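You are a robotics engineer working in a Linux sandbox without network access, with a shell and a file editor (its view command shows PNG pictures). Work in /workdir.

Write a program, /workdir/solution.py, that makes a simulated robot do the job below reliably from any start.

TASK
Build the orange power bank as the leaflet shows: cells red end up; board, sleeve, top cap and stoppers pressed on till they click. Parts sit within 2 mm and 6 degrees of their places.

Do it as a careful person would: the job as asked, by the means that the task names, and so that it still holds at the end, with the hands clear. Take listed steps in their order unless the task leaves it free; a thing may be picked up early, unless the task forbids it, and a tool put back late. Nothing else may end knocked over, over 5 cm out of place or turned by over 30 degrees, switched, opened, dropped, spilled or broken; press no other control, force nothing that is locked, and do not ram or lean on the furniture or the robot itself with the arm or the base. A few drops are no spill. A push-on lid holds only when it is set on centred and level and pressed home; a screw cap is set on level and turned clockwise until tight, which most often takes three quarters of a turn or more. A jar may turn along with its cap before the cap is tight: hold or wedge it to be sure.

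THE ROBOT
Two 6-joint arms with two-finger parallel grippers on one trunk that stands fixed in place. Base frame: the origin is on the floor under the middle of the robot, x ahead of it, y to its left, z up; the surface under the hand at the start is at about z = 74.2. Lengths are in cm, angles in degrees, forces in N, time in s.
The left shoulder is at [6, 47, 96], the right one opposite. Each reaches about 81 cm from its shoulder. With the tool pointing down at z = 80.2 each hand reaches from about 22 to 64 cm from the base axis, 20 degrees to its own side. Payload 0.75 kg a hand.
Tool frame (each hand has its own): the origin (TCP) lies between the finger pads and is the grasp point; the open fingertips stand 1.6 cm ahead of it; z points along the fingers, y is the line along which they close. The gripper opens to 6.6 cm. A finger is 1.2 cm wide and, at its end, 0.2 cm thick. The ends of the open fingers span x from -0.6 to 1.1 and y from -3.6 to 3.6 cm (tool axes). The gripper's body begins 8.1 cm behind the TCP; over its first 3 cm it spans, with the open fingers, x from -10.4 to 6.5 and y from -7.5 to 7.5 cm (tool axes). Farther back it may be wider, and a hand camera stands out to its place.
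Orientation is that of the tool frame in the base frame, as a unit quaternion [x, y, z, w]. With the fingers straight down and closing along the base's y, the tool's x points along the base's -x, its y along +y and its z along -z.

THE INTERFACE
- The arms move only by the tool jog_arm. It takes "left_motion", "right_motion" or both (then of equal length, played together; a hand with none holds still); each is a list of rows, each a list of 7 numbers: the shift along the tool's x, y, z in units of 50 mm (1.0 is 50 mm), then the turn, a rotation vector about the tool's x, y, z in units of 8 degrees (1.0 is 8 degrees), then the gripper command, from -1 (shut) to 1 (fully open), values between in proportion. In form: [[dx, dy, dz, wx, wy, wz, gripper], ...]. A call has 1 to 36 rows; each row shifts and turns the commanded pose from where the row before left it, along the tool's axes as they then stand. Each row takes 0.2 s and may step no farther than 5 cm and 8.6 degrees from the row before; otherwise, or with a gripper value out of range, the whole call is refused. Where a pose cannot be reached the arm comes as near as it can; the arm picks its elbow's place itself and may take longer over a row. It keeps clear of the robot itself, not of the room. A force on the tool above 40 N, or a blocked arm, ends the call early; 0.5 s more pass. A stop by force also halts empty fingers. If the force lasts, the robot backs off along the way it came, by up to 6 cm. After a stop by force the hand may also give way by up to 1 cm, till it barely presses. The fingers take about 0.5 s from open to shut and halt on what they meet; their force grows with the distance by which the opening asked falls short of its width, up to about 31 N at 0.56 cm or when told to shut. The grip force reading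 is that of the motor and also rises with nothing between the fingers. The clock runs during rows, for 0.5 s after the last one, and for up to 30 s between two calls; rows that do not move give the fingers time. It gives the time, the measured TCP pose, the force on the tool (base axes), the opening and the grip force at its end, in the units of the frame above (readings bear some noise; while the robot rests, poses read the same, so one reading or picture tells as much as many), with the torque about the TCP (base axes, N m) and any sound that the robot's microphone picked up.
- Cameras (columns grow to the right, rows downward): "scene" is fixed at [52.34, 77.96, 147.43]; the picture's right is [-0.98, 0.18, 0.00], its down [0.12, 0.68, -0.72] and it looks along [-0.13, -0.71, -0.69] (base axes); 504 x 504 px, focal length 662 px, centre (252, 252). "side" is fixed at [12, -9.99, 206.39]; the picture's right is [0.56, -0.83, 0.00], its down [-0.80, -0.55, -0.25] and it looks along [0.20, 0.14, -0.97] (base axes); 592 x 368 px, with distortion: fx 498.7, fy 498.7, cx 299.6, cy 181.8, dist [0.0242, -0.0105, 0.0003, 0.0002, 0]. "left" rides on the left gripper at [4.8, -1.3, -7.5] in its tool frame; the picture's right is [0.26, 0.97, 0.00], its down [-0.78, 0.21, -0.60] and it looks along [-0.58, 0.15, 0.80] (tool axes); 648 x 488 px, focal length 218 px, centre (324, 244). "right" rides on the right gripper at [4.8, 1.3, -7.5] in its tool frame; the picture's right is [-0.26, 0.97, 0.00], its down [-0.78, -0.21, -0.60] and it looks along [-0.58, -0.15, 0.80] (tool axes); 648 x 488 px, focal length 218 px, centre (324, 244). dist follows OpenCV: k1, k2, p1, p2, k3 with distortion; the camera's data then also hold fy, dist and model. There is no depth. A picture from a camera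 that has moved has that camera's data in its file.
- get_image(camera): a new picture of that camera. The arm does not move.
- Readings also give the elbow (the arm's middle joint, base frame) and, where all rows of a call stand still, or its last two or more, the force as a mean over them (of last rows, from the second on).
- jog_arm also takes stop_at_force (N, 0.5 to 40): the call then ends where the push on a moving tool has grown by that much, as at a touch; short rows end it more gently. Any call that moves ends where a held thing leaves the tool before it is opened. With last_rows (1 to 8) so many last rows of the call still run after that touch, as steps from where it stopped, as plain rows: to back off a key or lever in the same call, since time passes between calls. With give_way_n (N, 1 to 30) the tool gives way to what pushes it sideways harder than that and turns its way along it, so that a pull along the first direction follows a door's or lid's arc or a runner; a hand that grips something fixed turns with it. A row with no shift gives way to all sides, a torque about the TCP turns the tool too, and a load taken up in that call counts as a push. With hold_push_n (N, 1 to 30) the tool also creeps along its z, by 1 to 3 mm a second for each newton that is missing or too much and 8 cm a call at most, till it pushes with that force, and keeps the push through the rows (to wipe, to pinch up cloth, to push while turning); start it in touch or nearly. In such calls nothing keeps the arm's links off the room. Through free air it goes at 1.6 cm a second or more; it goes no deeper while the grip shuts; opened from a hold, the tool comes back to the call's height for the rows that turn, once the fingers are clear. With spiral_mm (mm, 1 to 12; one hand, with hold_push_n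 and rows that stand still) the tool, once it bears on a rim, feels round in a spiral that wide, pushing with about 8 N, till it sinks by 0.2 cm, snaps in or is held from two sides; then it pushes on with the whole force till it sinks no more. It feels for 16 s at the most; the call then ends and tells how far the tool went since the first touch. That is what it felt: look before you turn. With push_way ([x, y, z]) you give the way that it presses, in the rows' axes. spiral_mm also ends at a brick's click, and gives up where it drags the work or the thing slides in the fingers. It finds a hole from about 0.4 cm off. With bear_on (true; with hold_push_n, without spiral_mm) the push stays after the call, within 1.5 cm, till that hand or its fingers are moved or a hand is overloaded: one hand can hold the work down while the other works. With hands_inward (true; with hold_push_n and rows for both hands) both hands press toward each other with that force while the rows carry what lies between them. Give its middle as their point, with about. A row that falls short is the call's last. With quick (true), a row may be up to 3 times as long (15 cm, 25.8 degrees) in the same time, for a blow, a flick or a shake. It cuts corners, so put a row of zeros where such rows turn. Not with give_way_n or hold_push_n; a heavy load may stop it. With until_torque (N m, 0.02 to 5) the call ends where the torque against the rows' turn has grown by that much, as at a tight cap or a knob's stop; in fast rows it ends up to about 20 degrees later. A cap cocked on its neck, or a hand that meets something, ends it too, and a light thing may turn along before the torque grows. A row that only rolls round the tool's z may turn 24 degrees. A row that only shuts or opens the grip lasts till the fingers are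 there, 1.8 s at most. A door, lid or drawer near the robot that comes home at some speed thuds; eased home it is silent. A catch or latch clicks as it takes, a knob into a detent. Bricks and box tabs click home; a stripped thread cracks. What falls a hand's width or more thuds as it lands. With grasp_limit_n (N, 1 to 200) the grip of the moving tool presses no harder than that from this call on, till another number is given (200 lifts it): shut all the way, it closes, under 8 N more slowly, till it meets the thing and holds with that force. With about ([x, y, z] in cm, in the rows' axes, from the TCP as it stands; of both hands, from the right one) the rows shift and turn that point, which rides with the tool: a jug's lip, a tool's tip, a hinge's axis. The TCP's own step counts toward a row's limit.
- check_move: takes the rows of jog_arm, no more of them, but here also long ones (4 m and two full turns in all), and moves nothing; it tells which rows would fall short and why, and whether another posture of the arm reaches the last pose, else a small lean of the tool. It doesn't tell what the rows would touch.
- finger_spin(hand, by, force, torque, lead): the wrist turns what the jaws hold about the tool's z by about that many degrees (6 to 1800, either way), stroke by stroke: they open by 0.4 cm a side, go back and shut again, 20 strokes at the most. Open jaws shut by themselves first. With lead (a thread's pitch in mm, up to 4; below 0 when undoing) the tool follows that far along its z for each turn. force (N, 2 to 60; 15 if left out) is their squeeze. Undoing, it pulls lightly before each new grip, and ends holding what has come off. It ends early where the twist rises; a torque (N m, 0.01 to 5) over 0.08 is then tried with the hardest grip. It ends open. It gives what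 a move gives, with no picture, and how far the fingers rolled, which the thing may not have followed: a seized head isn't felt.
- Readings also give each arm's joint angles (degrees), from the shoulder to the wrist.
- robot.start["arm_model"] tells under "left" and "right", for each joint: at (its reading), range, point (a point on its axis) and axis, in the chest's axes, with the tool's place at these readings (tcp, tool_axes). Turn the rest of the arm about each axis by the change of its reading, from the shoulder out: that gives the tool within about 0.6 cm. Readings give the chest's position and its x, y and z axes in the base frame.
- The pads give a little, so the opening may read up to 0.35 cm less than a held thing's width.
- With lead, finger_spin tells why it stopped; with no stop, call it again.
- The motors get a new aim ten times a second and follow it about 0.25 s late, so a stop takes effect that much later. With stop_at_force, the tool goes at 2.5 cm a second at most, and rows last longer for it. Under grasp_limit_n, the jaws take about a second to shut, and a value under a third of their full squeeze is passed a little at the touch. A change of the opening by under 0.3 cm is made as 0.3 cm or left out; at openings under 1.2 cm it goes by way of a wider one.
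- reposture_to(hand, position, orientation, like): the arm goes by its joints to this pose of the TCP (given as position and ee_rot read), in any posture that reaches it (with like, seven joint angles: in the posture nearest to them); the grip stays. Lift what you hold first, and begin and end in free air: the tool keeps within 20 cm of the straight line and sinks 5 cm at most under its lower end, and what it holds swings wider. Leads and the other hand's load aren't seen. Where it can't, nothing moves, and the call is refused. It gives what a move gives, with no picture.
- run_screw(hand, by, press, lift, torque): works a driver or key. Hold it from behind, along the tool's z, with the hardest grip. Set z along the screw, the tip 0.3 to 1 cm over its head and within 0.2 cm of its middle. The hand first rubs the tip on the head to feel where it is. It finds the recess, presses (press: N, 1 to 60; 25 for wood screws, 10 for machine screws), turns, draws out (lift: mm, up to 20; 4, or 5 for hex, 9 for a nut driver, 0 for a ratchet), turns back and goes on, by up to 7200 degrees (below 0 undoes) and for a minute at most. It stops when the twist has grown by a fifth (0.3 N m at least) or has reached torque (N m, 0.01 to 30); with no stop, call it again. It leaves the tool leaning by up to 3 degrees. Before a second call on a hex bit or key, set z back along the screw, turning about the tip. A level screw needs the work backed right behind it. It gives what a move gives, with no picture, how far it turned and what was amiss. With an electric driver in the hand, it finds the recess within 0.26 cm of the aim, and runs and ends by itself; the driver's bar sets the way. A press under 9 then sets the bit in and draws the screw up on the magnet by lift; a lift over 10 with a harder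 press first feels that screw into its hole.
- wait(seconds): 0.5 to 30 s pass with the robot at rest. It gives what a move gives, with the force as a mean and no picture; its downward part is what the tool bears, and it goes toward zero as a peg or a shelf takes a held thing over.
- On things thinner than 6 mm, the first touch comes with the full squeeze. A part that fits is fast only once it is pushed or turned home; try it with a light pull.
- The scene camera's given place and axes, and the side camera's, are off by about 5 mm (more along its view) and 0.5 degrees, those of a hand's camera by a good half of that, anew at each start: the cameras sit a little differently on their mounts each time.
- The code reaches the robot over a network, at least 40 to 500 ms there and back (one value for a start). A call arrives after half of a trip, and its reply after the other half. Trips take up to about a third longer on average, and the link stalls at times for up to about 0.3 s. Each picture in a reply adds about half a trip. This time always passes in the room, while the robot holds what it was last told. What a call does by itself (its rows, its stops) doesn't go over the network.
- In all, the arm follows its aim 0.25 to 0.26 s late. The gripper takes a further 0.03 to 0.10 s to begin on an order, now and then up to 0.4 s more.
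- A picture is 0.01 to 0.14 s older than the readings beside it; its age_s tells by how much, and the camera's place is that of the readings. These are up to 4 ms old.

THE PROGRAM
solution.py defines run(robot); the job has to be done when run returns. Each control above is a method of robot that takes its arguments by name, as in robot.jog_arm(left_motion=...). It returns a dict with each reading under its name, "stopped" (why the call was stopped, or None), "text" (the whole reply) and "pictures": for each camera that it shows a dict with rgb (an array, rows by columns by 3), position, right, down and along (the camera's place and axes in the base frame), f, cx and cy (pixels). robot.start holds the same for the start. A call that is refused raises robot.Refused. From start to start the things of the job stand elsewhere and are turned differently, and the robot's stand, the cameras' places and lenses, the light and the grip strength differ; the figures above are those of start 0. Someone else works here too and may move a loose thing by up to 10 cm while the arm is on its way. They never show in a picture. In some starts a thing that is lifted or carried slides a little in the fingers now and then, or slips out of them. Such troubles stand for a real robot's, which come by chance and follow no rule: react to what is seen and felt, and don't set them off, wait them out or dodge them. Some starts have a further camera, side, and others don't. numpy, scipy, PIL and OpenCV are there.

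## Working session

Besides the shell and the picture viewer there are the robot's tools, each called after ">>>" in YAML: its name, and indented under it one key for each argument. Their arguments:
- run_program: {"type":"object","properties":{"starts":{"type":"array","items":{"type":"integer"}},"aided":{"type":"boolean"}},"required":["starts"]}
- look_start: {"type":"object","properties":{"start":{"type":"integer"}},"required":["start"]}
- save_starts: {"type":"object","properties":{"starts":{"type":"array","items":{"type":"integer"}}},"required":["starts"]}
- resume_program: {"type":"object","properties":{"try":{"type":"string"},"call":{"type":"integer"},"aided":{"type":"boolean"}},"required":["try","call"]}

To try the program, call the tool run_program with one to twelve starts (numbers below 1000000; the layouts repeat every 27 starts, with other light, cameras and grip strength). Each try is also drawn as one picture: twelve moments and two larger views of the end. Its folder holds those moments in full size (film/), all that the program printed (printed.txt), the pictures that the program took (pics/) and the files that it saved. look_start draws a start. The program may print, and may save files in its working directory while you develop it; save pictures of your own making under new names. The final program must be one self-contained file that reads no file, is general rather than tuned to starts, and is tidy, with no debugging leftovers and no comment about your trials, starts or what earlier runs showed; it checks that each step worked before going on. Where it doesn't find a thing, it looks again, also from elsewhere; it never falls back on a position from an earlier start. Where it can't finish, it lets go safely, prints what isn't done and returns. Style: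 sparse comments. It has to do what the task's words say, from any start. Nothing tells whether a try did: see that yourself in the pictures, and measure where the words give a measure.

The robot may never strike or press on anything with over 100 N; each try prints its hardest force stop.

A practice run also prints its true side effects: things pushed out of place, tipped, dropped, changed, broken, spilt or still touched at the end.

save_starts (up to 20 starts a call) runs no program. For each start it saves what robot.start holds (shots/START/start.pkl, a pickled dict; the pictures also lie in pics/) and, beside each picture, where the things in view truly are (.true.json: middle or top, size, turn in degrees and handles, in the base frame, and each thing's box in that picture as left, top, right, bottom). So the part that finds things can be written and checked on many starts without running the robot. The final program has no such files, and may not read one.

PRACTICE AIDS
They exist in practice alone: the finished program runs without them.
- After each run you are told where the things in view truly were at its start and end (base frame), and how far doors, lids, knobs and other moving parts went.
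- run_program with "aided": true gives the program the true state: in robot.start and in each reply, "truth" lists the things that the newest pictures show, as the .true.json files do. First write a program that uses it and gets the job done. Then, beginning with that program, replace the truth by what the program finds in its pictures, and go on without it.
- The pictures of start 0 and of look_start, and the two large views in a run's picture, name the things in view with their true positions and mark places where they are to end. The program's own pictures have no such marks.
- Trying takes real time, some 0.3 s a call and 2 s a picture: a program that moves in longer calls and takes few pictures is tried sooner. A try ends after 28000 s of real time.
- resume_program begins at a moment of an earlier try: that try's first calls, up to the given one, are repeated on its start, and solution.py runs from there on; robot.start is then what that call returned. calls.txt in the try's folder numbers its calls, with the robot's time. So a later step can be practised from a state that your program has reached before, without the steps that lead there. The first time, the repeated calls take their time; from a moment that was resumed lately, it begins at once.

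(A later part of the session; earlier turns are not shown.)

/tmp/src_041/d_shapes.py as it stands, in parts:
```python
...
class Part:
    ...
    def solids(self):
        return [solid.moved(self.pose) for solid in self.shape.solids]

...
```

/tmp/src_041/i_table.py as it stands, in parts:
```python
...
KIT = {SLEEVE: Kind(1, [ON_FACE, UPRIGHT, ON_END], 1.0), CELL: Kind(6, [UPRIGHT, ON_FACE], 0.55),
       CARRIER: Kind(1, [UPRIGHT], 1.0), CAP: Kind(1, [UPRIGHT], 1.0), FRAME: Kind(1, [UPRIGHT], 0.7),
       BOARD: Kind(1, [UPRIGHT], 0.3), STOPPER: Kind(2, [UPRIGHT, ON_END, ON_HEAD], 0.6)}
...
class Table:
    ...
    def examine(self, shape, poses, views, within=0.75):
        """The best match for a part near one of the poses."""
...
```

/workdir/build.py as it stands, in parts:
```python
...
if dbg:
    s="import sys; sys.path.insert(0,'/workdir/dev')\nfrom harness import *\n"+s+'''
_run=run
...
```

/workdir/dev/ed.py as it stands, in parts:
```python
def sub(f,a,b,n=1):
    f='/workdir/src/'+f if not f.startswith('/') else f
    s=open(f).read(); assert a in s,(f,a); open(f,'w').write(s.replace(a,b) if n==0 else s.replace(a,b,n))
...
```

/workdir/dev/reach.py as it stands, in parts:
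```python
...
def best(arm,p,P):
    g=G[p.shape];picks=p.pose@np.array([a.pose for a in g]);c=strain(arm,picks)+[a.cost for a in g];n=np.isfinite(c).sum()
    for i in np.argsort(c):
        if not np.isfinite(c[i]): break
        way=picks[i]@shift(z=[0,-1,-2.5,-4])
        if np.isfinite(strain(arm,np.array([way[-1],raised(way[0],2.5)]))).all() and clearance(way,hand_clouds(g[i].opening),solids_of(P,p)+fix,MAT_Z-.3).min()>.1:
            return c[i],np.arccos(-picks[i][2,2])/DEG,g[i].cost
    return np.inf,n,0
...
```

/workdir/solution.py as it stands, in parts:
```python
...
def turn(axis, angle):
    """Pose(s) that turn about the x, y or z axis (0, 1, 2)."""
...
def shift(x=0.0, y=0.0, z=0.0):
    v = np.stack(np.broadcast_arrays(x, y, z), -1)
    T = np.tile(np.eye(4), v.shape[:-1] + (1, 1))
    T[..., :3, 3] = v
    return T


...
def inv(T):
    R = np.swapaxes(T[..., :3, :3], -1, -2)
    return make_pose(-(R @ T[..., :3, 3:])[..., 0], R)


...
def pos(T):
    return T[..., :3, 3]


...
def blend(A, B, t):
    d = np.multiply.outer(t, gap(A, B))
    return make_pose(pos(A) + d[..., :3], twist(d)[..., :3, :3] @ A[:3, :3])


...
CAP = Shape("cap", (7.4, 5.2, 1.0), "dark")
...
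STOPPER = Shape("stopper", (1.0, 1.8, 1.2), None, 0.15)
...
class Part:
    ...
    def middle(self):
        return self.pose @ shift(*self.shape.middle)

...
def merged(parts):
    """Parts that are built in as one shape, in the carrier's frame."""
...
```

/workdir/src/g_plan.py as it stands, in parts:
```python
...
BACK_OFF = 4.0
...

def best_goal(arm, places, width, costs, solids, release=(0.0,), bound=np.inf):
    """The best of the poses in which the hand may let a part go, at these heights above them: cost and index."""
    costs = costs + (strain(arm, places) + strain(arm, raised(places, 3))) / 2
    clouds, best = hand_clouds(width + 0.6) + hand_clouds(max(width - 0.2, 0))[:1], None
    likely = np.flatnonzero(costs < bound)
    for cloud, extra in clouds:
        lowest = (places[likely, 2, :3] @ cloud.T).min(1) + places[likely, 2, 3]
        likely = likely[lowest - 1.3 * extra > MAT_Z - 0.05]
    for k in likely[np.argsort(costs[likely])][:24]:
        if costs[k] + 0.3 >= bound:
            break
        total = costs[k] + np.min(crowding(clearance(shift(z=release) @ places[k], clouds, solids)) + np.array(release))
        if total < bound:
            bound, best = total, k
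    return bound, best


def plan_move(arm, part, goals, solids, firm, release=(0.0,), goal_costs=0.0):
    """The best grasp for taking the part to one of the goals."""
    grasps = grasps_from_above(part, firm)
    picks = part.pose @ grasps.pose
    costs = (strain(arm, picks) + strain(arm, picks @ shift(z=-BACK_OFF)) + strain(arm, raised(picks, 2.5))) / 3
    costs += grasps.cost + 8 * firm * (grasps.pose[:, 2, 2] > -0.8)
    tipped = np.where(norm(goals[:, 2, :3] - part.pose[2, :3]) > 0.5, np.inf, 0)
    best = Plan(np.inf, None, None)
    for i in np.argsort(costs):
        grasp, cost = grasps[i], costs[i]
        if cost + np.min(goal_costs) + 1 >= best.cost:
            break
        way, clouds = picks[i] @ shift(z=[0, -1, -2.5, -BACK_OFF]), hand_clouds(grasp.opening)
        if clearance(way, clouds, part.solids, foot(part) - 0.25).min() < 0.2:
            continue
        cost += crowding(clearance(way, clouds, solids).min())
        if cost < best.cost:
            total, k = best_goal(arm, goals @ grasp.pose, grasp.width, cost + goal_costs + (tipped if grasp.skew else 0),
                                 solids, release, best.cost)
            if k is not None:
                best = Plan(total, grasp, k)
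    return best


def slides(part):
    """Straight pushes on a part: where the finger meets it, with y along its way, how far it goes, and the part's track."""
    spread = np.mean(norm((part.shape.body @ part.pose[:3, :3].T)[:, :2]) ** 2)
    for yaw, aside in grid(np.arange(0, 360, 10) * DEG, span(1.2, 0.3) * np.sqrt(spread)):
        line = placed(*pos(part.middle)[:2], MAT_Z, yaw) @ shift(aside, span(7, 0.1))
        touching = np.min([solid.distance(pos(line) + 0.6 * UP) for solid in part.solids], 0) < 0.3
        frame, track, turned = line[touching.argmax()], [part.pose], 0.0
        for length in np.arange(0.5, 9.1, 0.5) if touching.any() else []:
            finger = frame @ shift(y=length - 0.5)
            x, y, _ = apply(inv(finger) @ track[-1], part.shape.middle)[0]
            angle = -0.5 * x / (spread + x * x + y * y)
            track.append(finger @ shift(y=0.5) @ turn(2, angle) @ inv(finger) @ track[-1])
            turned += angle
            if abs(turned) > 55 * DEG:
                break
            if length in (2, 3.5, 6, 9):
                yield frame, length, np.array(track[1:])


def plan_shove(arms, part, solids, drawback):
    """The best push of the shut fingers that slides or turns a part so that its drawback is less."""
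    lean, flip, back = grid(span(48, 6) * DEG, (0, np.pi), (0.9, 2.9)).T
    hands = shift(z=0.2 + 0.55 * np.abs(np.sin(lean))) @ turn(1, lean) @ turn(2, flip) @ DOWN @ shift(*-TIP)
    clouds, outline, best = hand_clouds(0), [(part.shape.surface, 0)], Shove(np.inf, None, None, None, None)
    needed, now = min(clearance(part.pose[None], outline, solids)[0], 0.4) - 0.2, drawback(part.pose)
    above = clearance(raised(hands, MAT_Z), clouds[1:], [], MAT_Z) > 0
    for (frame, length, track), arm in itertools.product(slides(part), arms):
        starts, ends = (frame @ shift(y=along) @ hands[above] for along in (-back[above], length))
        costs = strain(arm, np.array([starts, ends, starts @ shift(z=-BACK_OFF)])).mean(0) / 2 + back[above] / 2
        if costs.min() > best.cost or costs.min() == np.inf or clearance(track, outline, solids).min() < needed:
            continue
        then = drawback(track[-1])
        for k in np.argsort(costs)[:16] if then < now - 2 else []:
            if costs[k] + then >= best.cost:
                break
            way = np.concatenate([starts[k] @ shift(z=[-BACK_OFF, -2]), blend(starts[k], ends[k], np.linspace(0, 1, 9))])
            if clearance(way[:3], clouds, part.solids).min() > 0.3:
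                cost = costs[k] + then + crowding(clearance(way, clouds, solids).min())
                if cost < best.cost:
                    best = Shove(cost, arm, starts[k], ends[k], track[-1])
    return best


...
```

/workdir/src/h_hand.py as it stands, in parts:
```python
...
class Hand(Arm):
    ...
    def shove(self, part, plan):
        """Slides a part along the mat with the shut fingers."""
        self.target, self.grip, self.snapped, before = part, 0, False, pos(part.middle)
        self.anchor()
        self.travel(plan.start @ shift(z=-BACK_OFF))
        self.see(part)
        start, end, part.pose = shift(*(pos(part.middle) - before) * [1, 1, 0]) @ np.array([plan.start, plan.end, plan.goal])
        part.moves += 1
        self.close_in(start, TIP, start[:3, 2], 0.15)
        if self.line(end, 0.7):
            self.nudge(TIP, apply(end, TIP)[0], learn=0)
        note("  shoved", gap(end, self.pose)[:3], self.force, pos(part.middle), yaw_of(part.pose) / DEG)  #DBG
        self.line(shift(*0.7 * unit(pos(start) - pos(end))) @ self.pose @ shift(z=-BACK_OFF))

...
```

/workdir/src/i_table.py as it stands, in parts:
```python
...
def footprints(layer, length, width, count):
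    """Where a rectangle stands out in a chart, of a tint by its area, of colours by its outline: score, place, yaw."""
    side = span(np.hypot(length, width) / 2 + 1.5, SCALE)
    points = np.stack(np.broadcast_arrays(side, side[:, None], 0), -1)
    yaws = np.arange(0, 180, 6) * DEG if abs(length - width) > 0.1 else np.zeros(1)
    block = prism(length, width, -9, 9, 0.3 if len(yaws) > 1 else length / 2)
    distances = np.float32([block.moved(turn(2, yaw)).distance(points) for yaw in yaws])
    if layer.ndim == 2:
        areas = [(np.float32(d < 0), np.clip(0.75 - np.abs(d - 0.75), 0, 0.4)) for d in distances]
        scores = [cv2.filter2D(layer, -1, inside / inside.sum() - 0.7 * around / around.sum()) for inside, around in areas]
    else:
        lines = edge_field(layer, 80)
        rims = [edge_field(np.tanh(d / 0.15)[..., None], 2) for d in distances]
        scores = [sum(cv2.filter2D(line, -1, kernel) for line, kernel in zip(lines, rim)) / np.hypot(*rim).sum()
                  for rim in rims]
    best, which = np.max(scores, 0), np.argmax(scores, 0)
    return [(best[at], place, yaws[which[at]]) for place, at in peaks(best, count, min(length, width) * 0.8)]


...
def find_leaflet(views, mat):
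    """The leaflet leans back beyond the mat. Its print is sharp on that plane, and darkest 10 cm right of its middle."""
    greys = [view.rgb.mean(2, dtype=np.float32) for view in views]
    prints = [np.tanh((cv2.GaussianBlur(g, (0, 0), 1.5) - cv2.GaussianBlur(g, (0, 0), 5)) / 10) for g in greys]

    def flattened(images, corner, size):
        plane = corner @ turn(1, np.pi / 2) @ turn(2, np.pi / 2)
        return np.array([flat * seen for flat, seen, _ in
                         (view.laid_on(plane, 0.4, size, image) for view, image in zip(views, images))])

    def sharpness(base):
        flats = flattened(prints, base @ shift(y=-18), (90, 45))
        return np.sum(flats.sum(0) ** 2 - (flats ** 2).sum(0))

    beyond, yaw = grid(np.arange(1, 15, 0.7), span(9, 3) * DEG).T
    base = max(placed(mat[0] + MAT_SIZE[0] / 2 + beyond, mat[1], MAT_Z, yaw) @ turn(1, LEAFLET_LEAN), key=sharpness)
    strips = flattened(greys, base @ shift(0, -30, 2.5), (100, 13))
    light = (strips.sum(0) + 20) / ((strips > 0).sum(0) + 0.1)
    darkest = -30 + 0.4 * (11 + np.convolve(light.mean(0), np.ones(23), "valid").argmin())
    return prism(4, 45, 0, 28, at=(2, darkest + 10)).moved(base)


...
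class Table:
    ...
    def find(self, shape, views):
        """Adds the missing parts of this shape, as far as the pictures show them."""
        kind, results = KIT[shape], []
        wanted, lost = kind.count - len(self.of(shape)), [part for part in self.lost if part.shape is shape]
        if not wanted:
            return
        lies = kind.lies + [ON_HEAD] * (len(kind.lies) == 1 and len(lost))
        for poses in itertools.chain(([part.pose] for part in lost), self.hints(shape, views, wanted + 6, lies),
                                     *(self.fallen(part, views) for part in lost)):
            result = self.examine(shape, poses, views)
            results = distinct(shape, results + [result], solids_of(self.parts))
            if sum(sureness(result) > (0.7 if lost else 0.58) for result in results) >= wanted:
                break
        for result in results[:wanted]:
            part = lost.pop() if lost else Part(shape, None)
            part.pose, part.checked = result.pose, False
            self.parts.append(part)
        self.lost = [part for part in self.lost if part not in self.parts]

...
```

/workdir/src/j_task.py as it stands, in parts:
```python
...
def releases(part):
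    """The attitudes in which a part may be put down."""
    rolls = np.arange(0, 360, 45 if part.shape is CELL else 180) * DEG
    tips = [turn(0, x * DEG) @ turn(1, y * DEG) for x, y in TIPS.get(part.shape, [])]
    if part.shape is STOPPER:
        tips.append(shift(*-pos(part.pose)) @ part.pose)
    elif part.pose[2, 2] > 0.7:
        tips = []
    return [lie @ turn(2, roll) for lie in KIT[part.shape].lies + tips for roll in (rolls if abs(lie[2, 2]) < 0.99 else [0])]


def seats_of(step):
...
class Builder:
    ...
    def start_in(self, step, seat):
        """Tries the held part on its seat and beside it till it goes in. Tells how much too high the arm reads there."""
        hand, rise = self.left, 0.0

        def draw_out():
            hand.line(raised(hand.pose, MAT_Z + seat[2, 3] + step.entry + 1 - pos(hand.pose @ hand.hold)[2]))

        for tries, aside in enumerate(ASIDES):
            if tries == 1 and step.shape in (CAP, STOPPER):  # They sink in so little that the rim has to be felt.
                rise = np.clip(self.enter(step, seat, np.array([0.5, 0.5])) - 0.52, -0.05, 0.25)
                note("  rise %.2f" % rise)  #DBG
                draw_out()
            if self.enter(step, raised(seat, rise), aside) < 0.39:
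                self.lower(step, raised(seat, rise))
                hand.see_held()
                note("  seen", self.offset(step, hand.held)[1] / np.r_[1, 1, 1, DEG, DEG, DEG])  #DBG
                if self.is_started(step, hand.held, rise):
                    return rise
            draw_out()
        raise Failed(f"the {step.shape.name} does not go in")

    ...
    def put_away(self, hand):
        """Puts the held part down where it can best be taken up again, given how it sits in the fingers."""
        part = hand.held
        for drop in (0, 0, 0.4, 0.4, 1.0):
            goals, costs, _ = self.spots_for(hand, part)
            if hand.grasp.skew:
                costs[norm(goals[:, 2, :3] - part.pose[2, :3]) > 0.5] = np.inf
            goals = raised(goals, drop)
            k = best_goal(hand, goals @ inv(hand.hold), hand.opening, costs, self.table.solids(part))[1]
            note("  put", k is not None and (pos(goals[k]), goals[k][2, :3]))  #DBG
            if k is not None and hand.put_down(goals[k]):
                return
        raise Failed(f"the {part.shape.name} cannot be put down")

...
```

```bash
cd /workdir && cat > /tmp/e1.py <<'E'
import sys;sys.path.insert(0,'/workdir/dev')
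from ed import *
sub('g_plan.py','def best_goal(arm, places, width, costs, solids, release=(0.0,), bound=np.inf):','def best_goal(arm, places, width, costs, solids, release=(0.0,), bound=np.inf, tries=24):')
sub('g_plan.py','likely[np.argsort(costs[likely])][:24]','likely[np.argsort(costs[likely])][:tries]')
sub('j_task.py','costs, self.table.solids(part))[1]','costs, self.table.solids(part), tries=500)[1]')
E
python /tmp/e1.py && python build.py dbg 6 1300 && awk 'length>120 {print FILENAME": "FNR": "length}' src/*.py | head -60; grep -n "" src/f_calib.py | sed -n 1,162p | cut -d: -f2- | head -170
```

```text
2528 lines
src/a_geom.py: 125: 162
src/a_geom.py: 126: 168
src/c_arm.py: 156: 145
src/e_vision.py: 220: 306
src/e_vision.py: 223: 136
src/f_calib.py: 54: 122
src/g_plan.py: 233: 121
src/g_plan.py: 241: 124
src/g_plan.py: 275: 121
src/h_hand.py: 192: 125
src/i_table.py: 72: 123
src/i_table.py: 88: 121
src/i_table.py: 361: 125
src/i_table.py: 400: 128
src/j_task.py: 28: 125
src/j_task.py: 158: 240
src/j_task.py: 182: 198
src/j_task.py: 281: 121
src/j_task.py: 303: 163
from e_vision import *  #DEV


# ---------------------------------------------------------------- calibration

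def features(view):
    """Keypoints of the picture laid out on the table: pixels, places, descriptors and sizes."""
    side, scale = 800, (pos(view.pose)[2] - MAT_Z) / 240
    corner = pos(view.pose)[:2] + view.pose[:2, 2] * scale * 200 - side / 2 * scale
    grey = cv2.cvtColor(view.rgb, cv2.COLOR_RGB2GRAY)
    flat, seen, H = view.laid_on(shift(*corner, MAT_Z + 0.8), scale, (side, side), grey)
    sift = cv2.SIFT_create(1200, contrastThreshold=0.012, enable_precise_upscale=True)
    points = {(round(k.pt[0], 1), round(k.pt[1], 1)): cv2.KeyPoint(*k.pt, k.size, 0, k.response, k.octave)
              for k in sift.detect(flat, cv2.erode(seen.astype(np.uint8), np.ones((7, 7)))) if k.size < 20}
    points, marks = sift.compute(flat, list(points.values()))
    if len(points) < 10:
        return None
    at = np.array([k.pt for k in points])
    pixels = np.c_[at, np.ones(len(at))] @ H.T
    return (pixels[:, :2] / pixels[:, 2:], corner + at * scale, np.sqrt(marks / marks.sum(1, keepdims=True)),
            np.log([k.size * scale for k in points]))


def matches(a, b, matrix):
    likeness = a[2] @ b[2].T
    likeness[(cdist(a[1], b[1]) > 9) | (np.abs(a[3][:, None] - b[3]) > 0.4)] = 0
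    i, j = np.arange(len(likeness)), likeness.argmax(1)
    best, mutual = likeness[i, j], likeness.argmax(0)[j] == i
    likeness[i, j] = 0
    good = mutual & (best > 0.88) & (1 - best < 0.64 * (1 - likeness.max(1)))
    i, j = i[good], j[good]
    if len(i) < 10:
        return []
    _, inliers = cv2.findEssentialMat(a[0][i], b[0][j], matrix, cv2.RANSAC, 0.99, 1.0, 200)
    if inliers is None or np.count_nonzero(inliers) < 10:
        return []
    return [(m, n) for m, n, good in zip(i, j, inliers.ravel()) if good]


def tracks(views):
    """Points seen in three pictures or more: each sighting's picture, point and pixel, and rough places."""
    found = [features(view) for view in views]
    pairs = [(a, b) for a, b in itertools.combinations(range(len(views)), 2) if found[a] and found[b]]
    track_of = {}
    for a, b in sorted(pairs, key=lambda p: norm(pos(views[p[0]].pose) - pos(views[p[1]].pose))):
        for i, j in matches(found[a], found[b], views[a].matrix):
            one, other = track_of.setdefault((a, i), {a: i}), track_of.setdefault((b, j), {b: j})
            if not one.keys() & other.keys():
                one.update(other)
                track_of.update(dict.fromkeys(other.items(), one))
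    chains = list({id(t): t for t in track_of.values() if len(t) >= 3}.values())
    if len(chains) < 40:
        raise Failed("too little is seen to calibrate the arm")
    view, point, pixel = map(np.array, zip(*[(a, n, found[a][0][i]) for n, t in enumerate(chains) for a, i in t.items()]))
    places = np.array([[*np.mean([found[a][1][i] for a, i in t.items()], 0), MAT_Z + 0.8] for t in chains])
    return view, point, pixel, places


def cameras(arm, errors, readings):
    """Gives the arm these errors. Returns its camera's poses, and how they move with each error."""
    poses = []
    for step in np.eye(len(errors) + 1, len(errors)) * 1e-5:
        arm.set_errors(errors + step)
        poses.append(arm.true_pose(readings) @ arm.mount)
    return poses[-1], np.moveaxis(gap(poses[-1], np.array(poses[:-1])), 0, -1) / 1e-5


def calibrate(arm, views, known=()):
    """Finds the arm's errors from its pictures of the table, so that they also agree with known pictures."""
    view, point, pixel, places = tracks([*views, *known])
    lenses = np.array([v.matrix for v in [*views, *known]])[view]
    readings, errors = np.array([v.q for v in views]), arm.errors
    spread = ERROR_SPREAD * np.where(np.isin(np.arange(len(errors)), PLACE), 5 if known else 1, 1)

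    def per_point(values):
        total = np.zeros((len(places),) + values.shape[1:])
        np.add.at(total, point, values)
        return total

    for k in range(20):
        poses, moves = cameras(arm, errors, readings)
        poses = np.array([*poses, *(v.pose for v in known)])
        moves = np.pad(moves, [(0, len(known)), (0, 0), (0, 0)])
        ray, R = places[point] - pos(poses)[view], poses[view, :3, :3]
        local = np.einsum("nji,nj->ni", R, ray)
        depth = np.maximum(local[:, 2:], 1)
        miss = lenses[:, 0, :1] * local[:, :2] / depth + lenses[:, :2, 2] - pixel
        lens = np.concatenate([np.tile(np.eye(2), (len(miss), 1, 1)), -(local[:, :2] / depth)[..., None]], 2)
        by_place = lenses[:, :1, :1] / depth[..., None] * lens @ R.transpose(0, 2, 1)
        by_error = np.concatenate([-by_place, np.cross(by_place, ray[:, None])], 2) @ moves[view]
        scale = max(0.4, 20 * 0.7 ** k)
        weight = (0.25 / (scale ** 2 + norm(miss) ** 2))[:, None, None]
        weighted = (weight * by_place).transpose(0, 2, 1)
        solver = np.linalg.inv(per_point(weighted @ by_place) + 1e-3 * np.eye(3))
        link, pull = per_point(weighted @ by_error), per_point(weighted @ miss[..., None])
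        H = (np.einsum("nij,nik->jk", weight * by_error, by_error, optimize=True)
             - np.einsum("nij,nik->jk", link, solver @ link, optimize=True) + np.diag(spread ** -2))
        g = (np.einsum("nij,ni->j", weight * by_error, miss) - np.einsum("nij,nik->j", solver @ link, pull)
             + errors / spread ** 2)
        step = -np.linalg.solve(H, g)
        errors = errors + step
        places -= np.clip((solver @ (pull + link @ step[:, None]))[..., 0], -3, 3)
    arm.set_errors(errors)
    arm.cal_info = (np.percentile(norm(miss), [50, 75]), len(places), H)  #DBG
    for v in views:
        v.place()
    if np.median(norm(miss)) > 1.0:
        raise Failed("the pictures do not agree with the arm's readings")


def level(arm, parts):
    """Lifts and tips the arm's frame, and the parts with it, till they stand on the mat."""
    drops = [gap(part.middle, resting(part.shape, part.pose) @ shift(*part.shape.middle))[2] for part in parts]
    x, y, z = np.array([pos(part.middle) - arm.shoulder for part in parts]).T
    rise, spread = np.c_[np.ones(len(z)), y, -x], ERROR_SPREAD[STAND]
    change = least_squares(lambda u: np.r_[(rise @ (u * spread) - drops) / 0.08, u], np.zeros(3), loss="soft_l1").x
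    before, errors = arm.stand, arm.errors.copy()
    errors[STAND] += change * spread
    arm.set_errors(errors)
    for part in parts:
        part.pose = arm.stand @ inv(before) @ part.pose


def recalibrate(arm, views, parts):
    """Refines the arm's errors and the parts' poses together, by the parts' edges and the mat under them."""
    level(arm, parts)
    readings, errors = np.array([view.q for view in views]), arm.errors
    for k, slack in enumerate([0.3, 0.2, 0.1, 0, 0, 0]):
        _, moves = cameras(arm, errors, readings)
        for view in views:
            view.place()
        if k % 3 == 0:
            sights = [[edges_in_sight(part.shape, part.pose, view, solids_of(parts, part)) for view in views]
                      for part in parts]
        H, g, links = np.diag(ERROR_SPREAD ** -2), -errors / ERROR_SPREAD ** 2, []
        for part, sight in zip(parts, sights):
            rest = gap(part.middle, resting(part.shape, part.pose) @ shift(*part.shape.middle))
            firm = np.array([0, 0, 1 / 0.01, 1 / 0.003, 1 / 0.003, 0]) ** 2
            own = np.diag(4 + firm / (1 + norm(rest * [0, 0, 1, 4, 4, 0] / (0.05 + slack)) ** 4) ** 2)
            pull, link = own @ rest, 0
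            for view, move, seen in zip(views, moves, sight):
                A, b, _, _ = edge_terms(view, part.pose, seen, pos(part.middle), slack)
                # The readings' own scatter bounds what one picture can tell.
                damping = np.linalg.inv(np.eye(6) + A * READING_SCATTER ** 2)
                A, b = damping @ A, damping @ b
                D = -np.vstack([move[:3] + np.cross(move[3:].T, pos(part.middle) - pos(view.pose)).T, move[3:]])
                own, pull, link = own + A, pull + b, link + A @ D
                H, g = H + D.T @ A @ D, g + D.T @ b
            solver = np.linalg.inv(own)
            H, g = H - link.T @ solver @ link, g - link.T @ solver @ pull
            links.append((solver @ pull, solver @ link))
        step = np.linalg.solve(H, g)
        errors = errors + step
        for part, (move, link) in zip(parts, links):
            part.pose = nudged(part.pose, pos(part.middle), move - link @ step)
    arm.set_errors(errors)
    arm.cal_H = H  #DBG
    for view in views:
        view.place()


READING_SCATTER = np.array([0.03, 0.03, 0.03, 0.002, 0.002, 0.002])
```

```bash
cd /workdir && cat > /tmp/e1.py <<'E'
import sys;sys.path.insert(0,'/workdir/dev')
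from ed import *
sub('f_calib.py','''    view, point, pixel = map(np.array, zip(*[(a, n, found[a][0][i]) for n, t in enumerate(chains) for a, i in t.items()]))
''','''    sightings = [(a, n, found[a][0][i]) for n, t in enumerate(chains) for a, i in t.items()]
    view, point, pixel = map(np.array, zip(*sightings))
''')
sub('f_calib.py','''

READING_SCATTER = np.array([0.03, 0.03, 0.03, 0.002, 0.002, 0.002])
''','')
sub('f_calib.py','''calibration

def features''','''calibration

READING_SCATTER = np.array([0.03, 0.03, 0.03, 0.002, 0.002, 0.002])


def features''')
sub('g_plan.py','''            total, k = best_goal(arm, goals @ grasp.pose, grasp.width, cost + goal_costs + (tipped if grasp.skew else 0),
                                 solids, release, best.cost)
''','''            totals = cost + goal_costs + (tipped if grasp.skew else 0)
            total, k = best_goal(arm, goals @ grasp.pose, grasp.width, totals, solids, release, best.cost)
''')
sub('g_plan.py','"""Straight pushes on a part: where the finger meets it, with y along its way, how far it goes, and the part\'s track."""','"""Straight pushes on a part: where the finger meets it, y along its way, how far it goes, and the part\'s track."""')
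sub('g_plan.py','''            way = np.concatenate([starts[k] @ shift(z=[-BACK_OFF, -2]), blend(starts[k], ends[k], np.linspace(0, 1, 9))])
''','''            stroke = blend(starts[k], ends[k], np.linspace(0, 1, 9))
            way = np.concatenate([starts[k] @ shift(z=[-BACK_OFF, -2]), stroke])
''')
sub('h_hand.py','''        start, end, part.pose = shift(*(pos(part.middle) - before) * [1, 1, 0]) @ np.array([plan.start, plan.end, plan.goal])
''','''        correction = shift(*(pos(part.middle) - before) * [1, 1, 0])
        start, end, part.pose = correction @ np.array([plan.start, plan.end, plan.goal])
''')
sub('i_table.py','''        scores = [cv2.filter2D(layer, -1, inside / inside.sum() - 0.7 * around / around.sum()) for inside, around in areas]
''','''        scores = [cv2.filter2D(layer, -1, core / core.sum() - 0.7 * fringe / fringe.sum()) for core, fringe in areas]
''')
sub('i_table.py','"""The leaflet leans back beyond the mat. Its print is sharp on that plane, and darkest 10 cm right of its middle."""','"""The leaflet leans back beyond the mat. Its print is sharp on that plane, and darkest 10 cm right of centre."""')
sub('i_table.py','''        result = self.examine(shape, poses, views)
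''','''        result = self.examine(shape, poses, views)
''') if False else None
sub('j_task.py','''    return [lie @ turn(2, roll) for lie in KIT[part.shape].lies + tips for roll in (rolls if abs(lie[2, 2]) < 0.99 else [0])]
''','''    return [lie @ turn(2, roll) for lie in KIT[part.shape].lies + tips
            for roll in (rolls if abs(lie[2, 2]) < 0.99 else [0])]
''')
sub('j_task.py','''            if tries == 1 and step.shape in (CAP, STOPPER):  # They sink in so little that the rim has to be felt.
''','''            if tries == 1 and step.shape in (CAP, STOPPER):  # They sink in so little that the rim has to be felt.
''')
E
python /tmp/e1.py; python build.py && awk 'length>120 {print FNR": "length": "$0}' solution.py; python dev/lint.py
```

```text
2451 lines
1933: 128:         results = [self.examine(merged(built), [pose @ turn(2, a) @ inv(top.seat) for pose in poses for a in (0, np.pi)], views)
2244: 121:         """Tries the held part on its seat and beside it till it goes in. Tells how much too high the arm reads there."""
long [(1933, 128), (2244, 121)]
```

```bash
cd /workdir && cat > /tmp/e1.py <<'E'
import sys;sys.path.insert(0,'/workdir/dev')
from ed import *
sub('i_table.py','''        results = [self.examine(merged(built), [pose @ turn(2, a) @ inv(top.seat) for pose in poses for a in (0, np.pi)], views)
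''','''        turns = turn(2, np.array([0, np.pi])) @ inv(top.seat)
        results = [self.examine(merged(built), [pose @ T for pose in poses for T in turns], views)
''')
sub('j_task.py','"""Tries the held part on its seat and beside it till it goes in. Tells how much too high the arm reads there."""','"""Tries the held part on its seat and beside it till it goes in. Tells how much too high the arm reads."""')
E
python /tmp/e1.py; python build.py && python dev/lint.py; cp solution.py /tmp/final_043.py; python build.py dbg 6 1300
```

```text
2452 lines
long []
2533 lines
```

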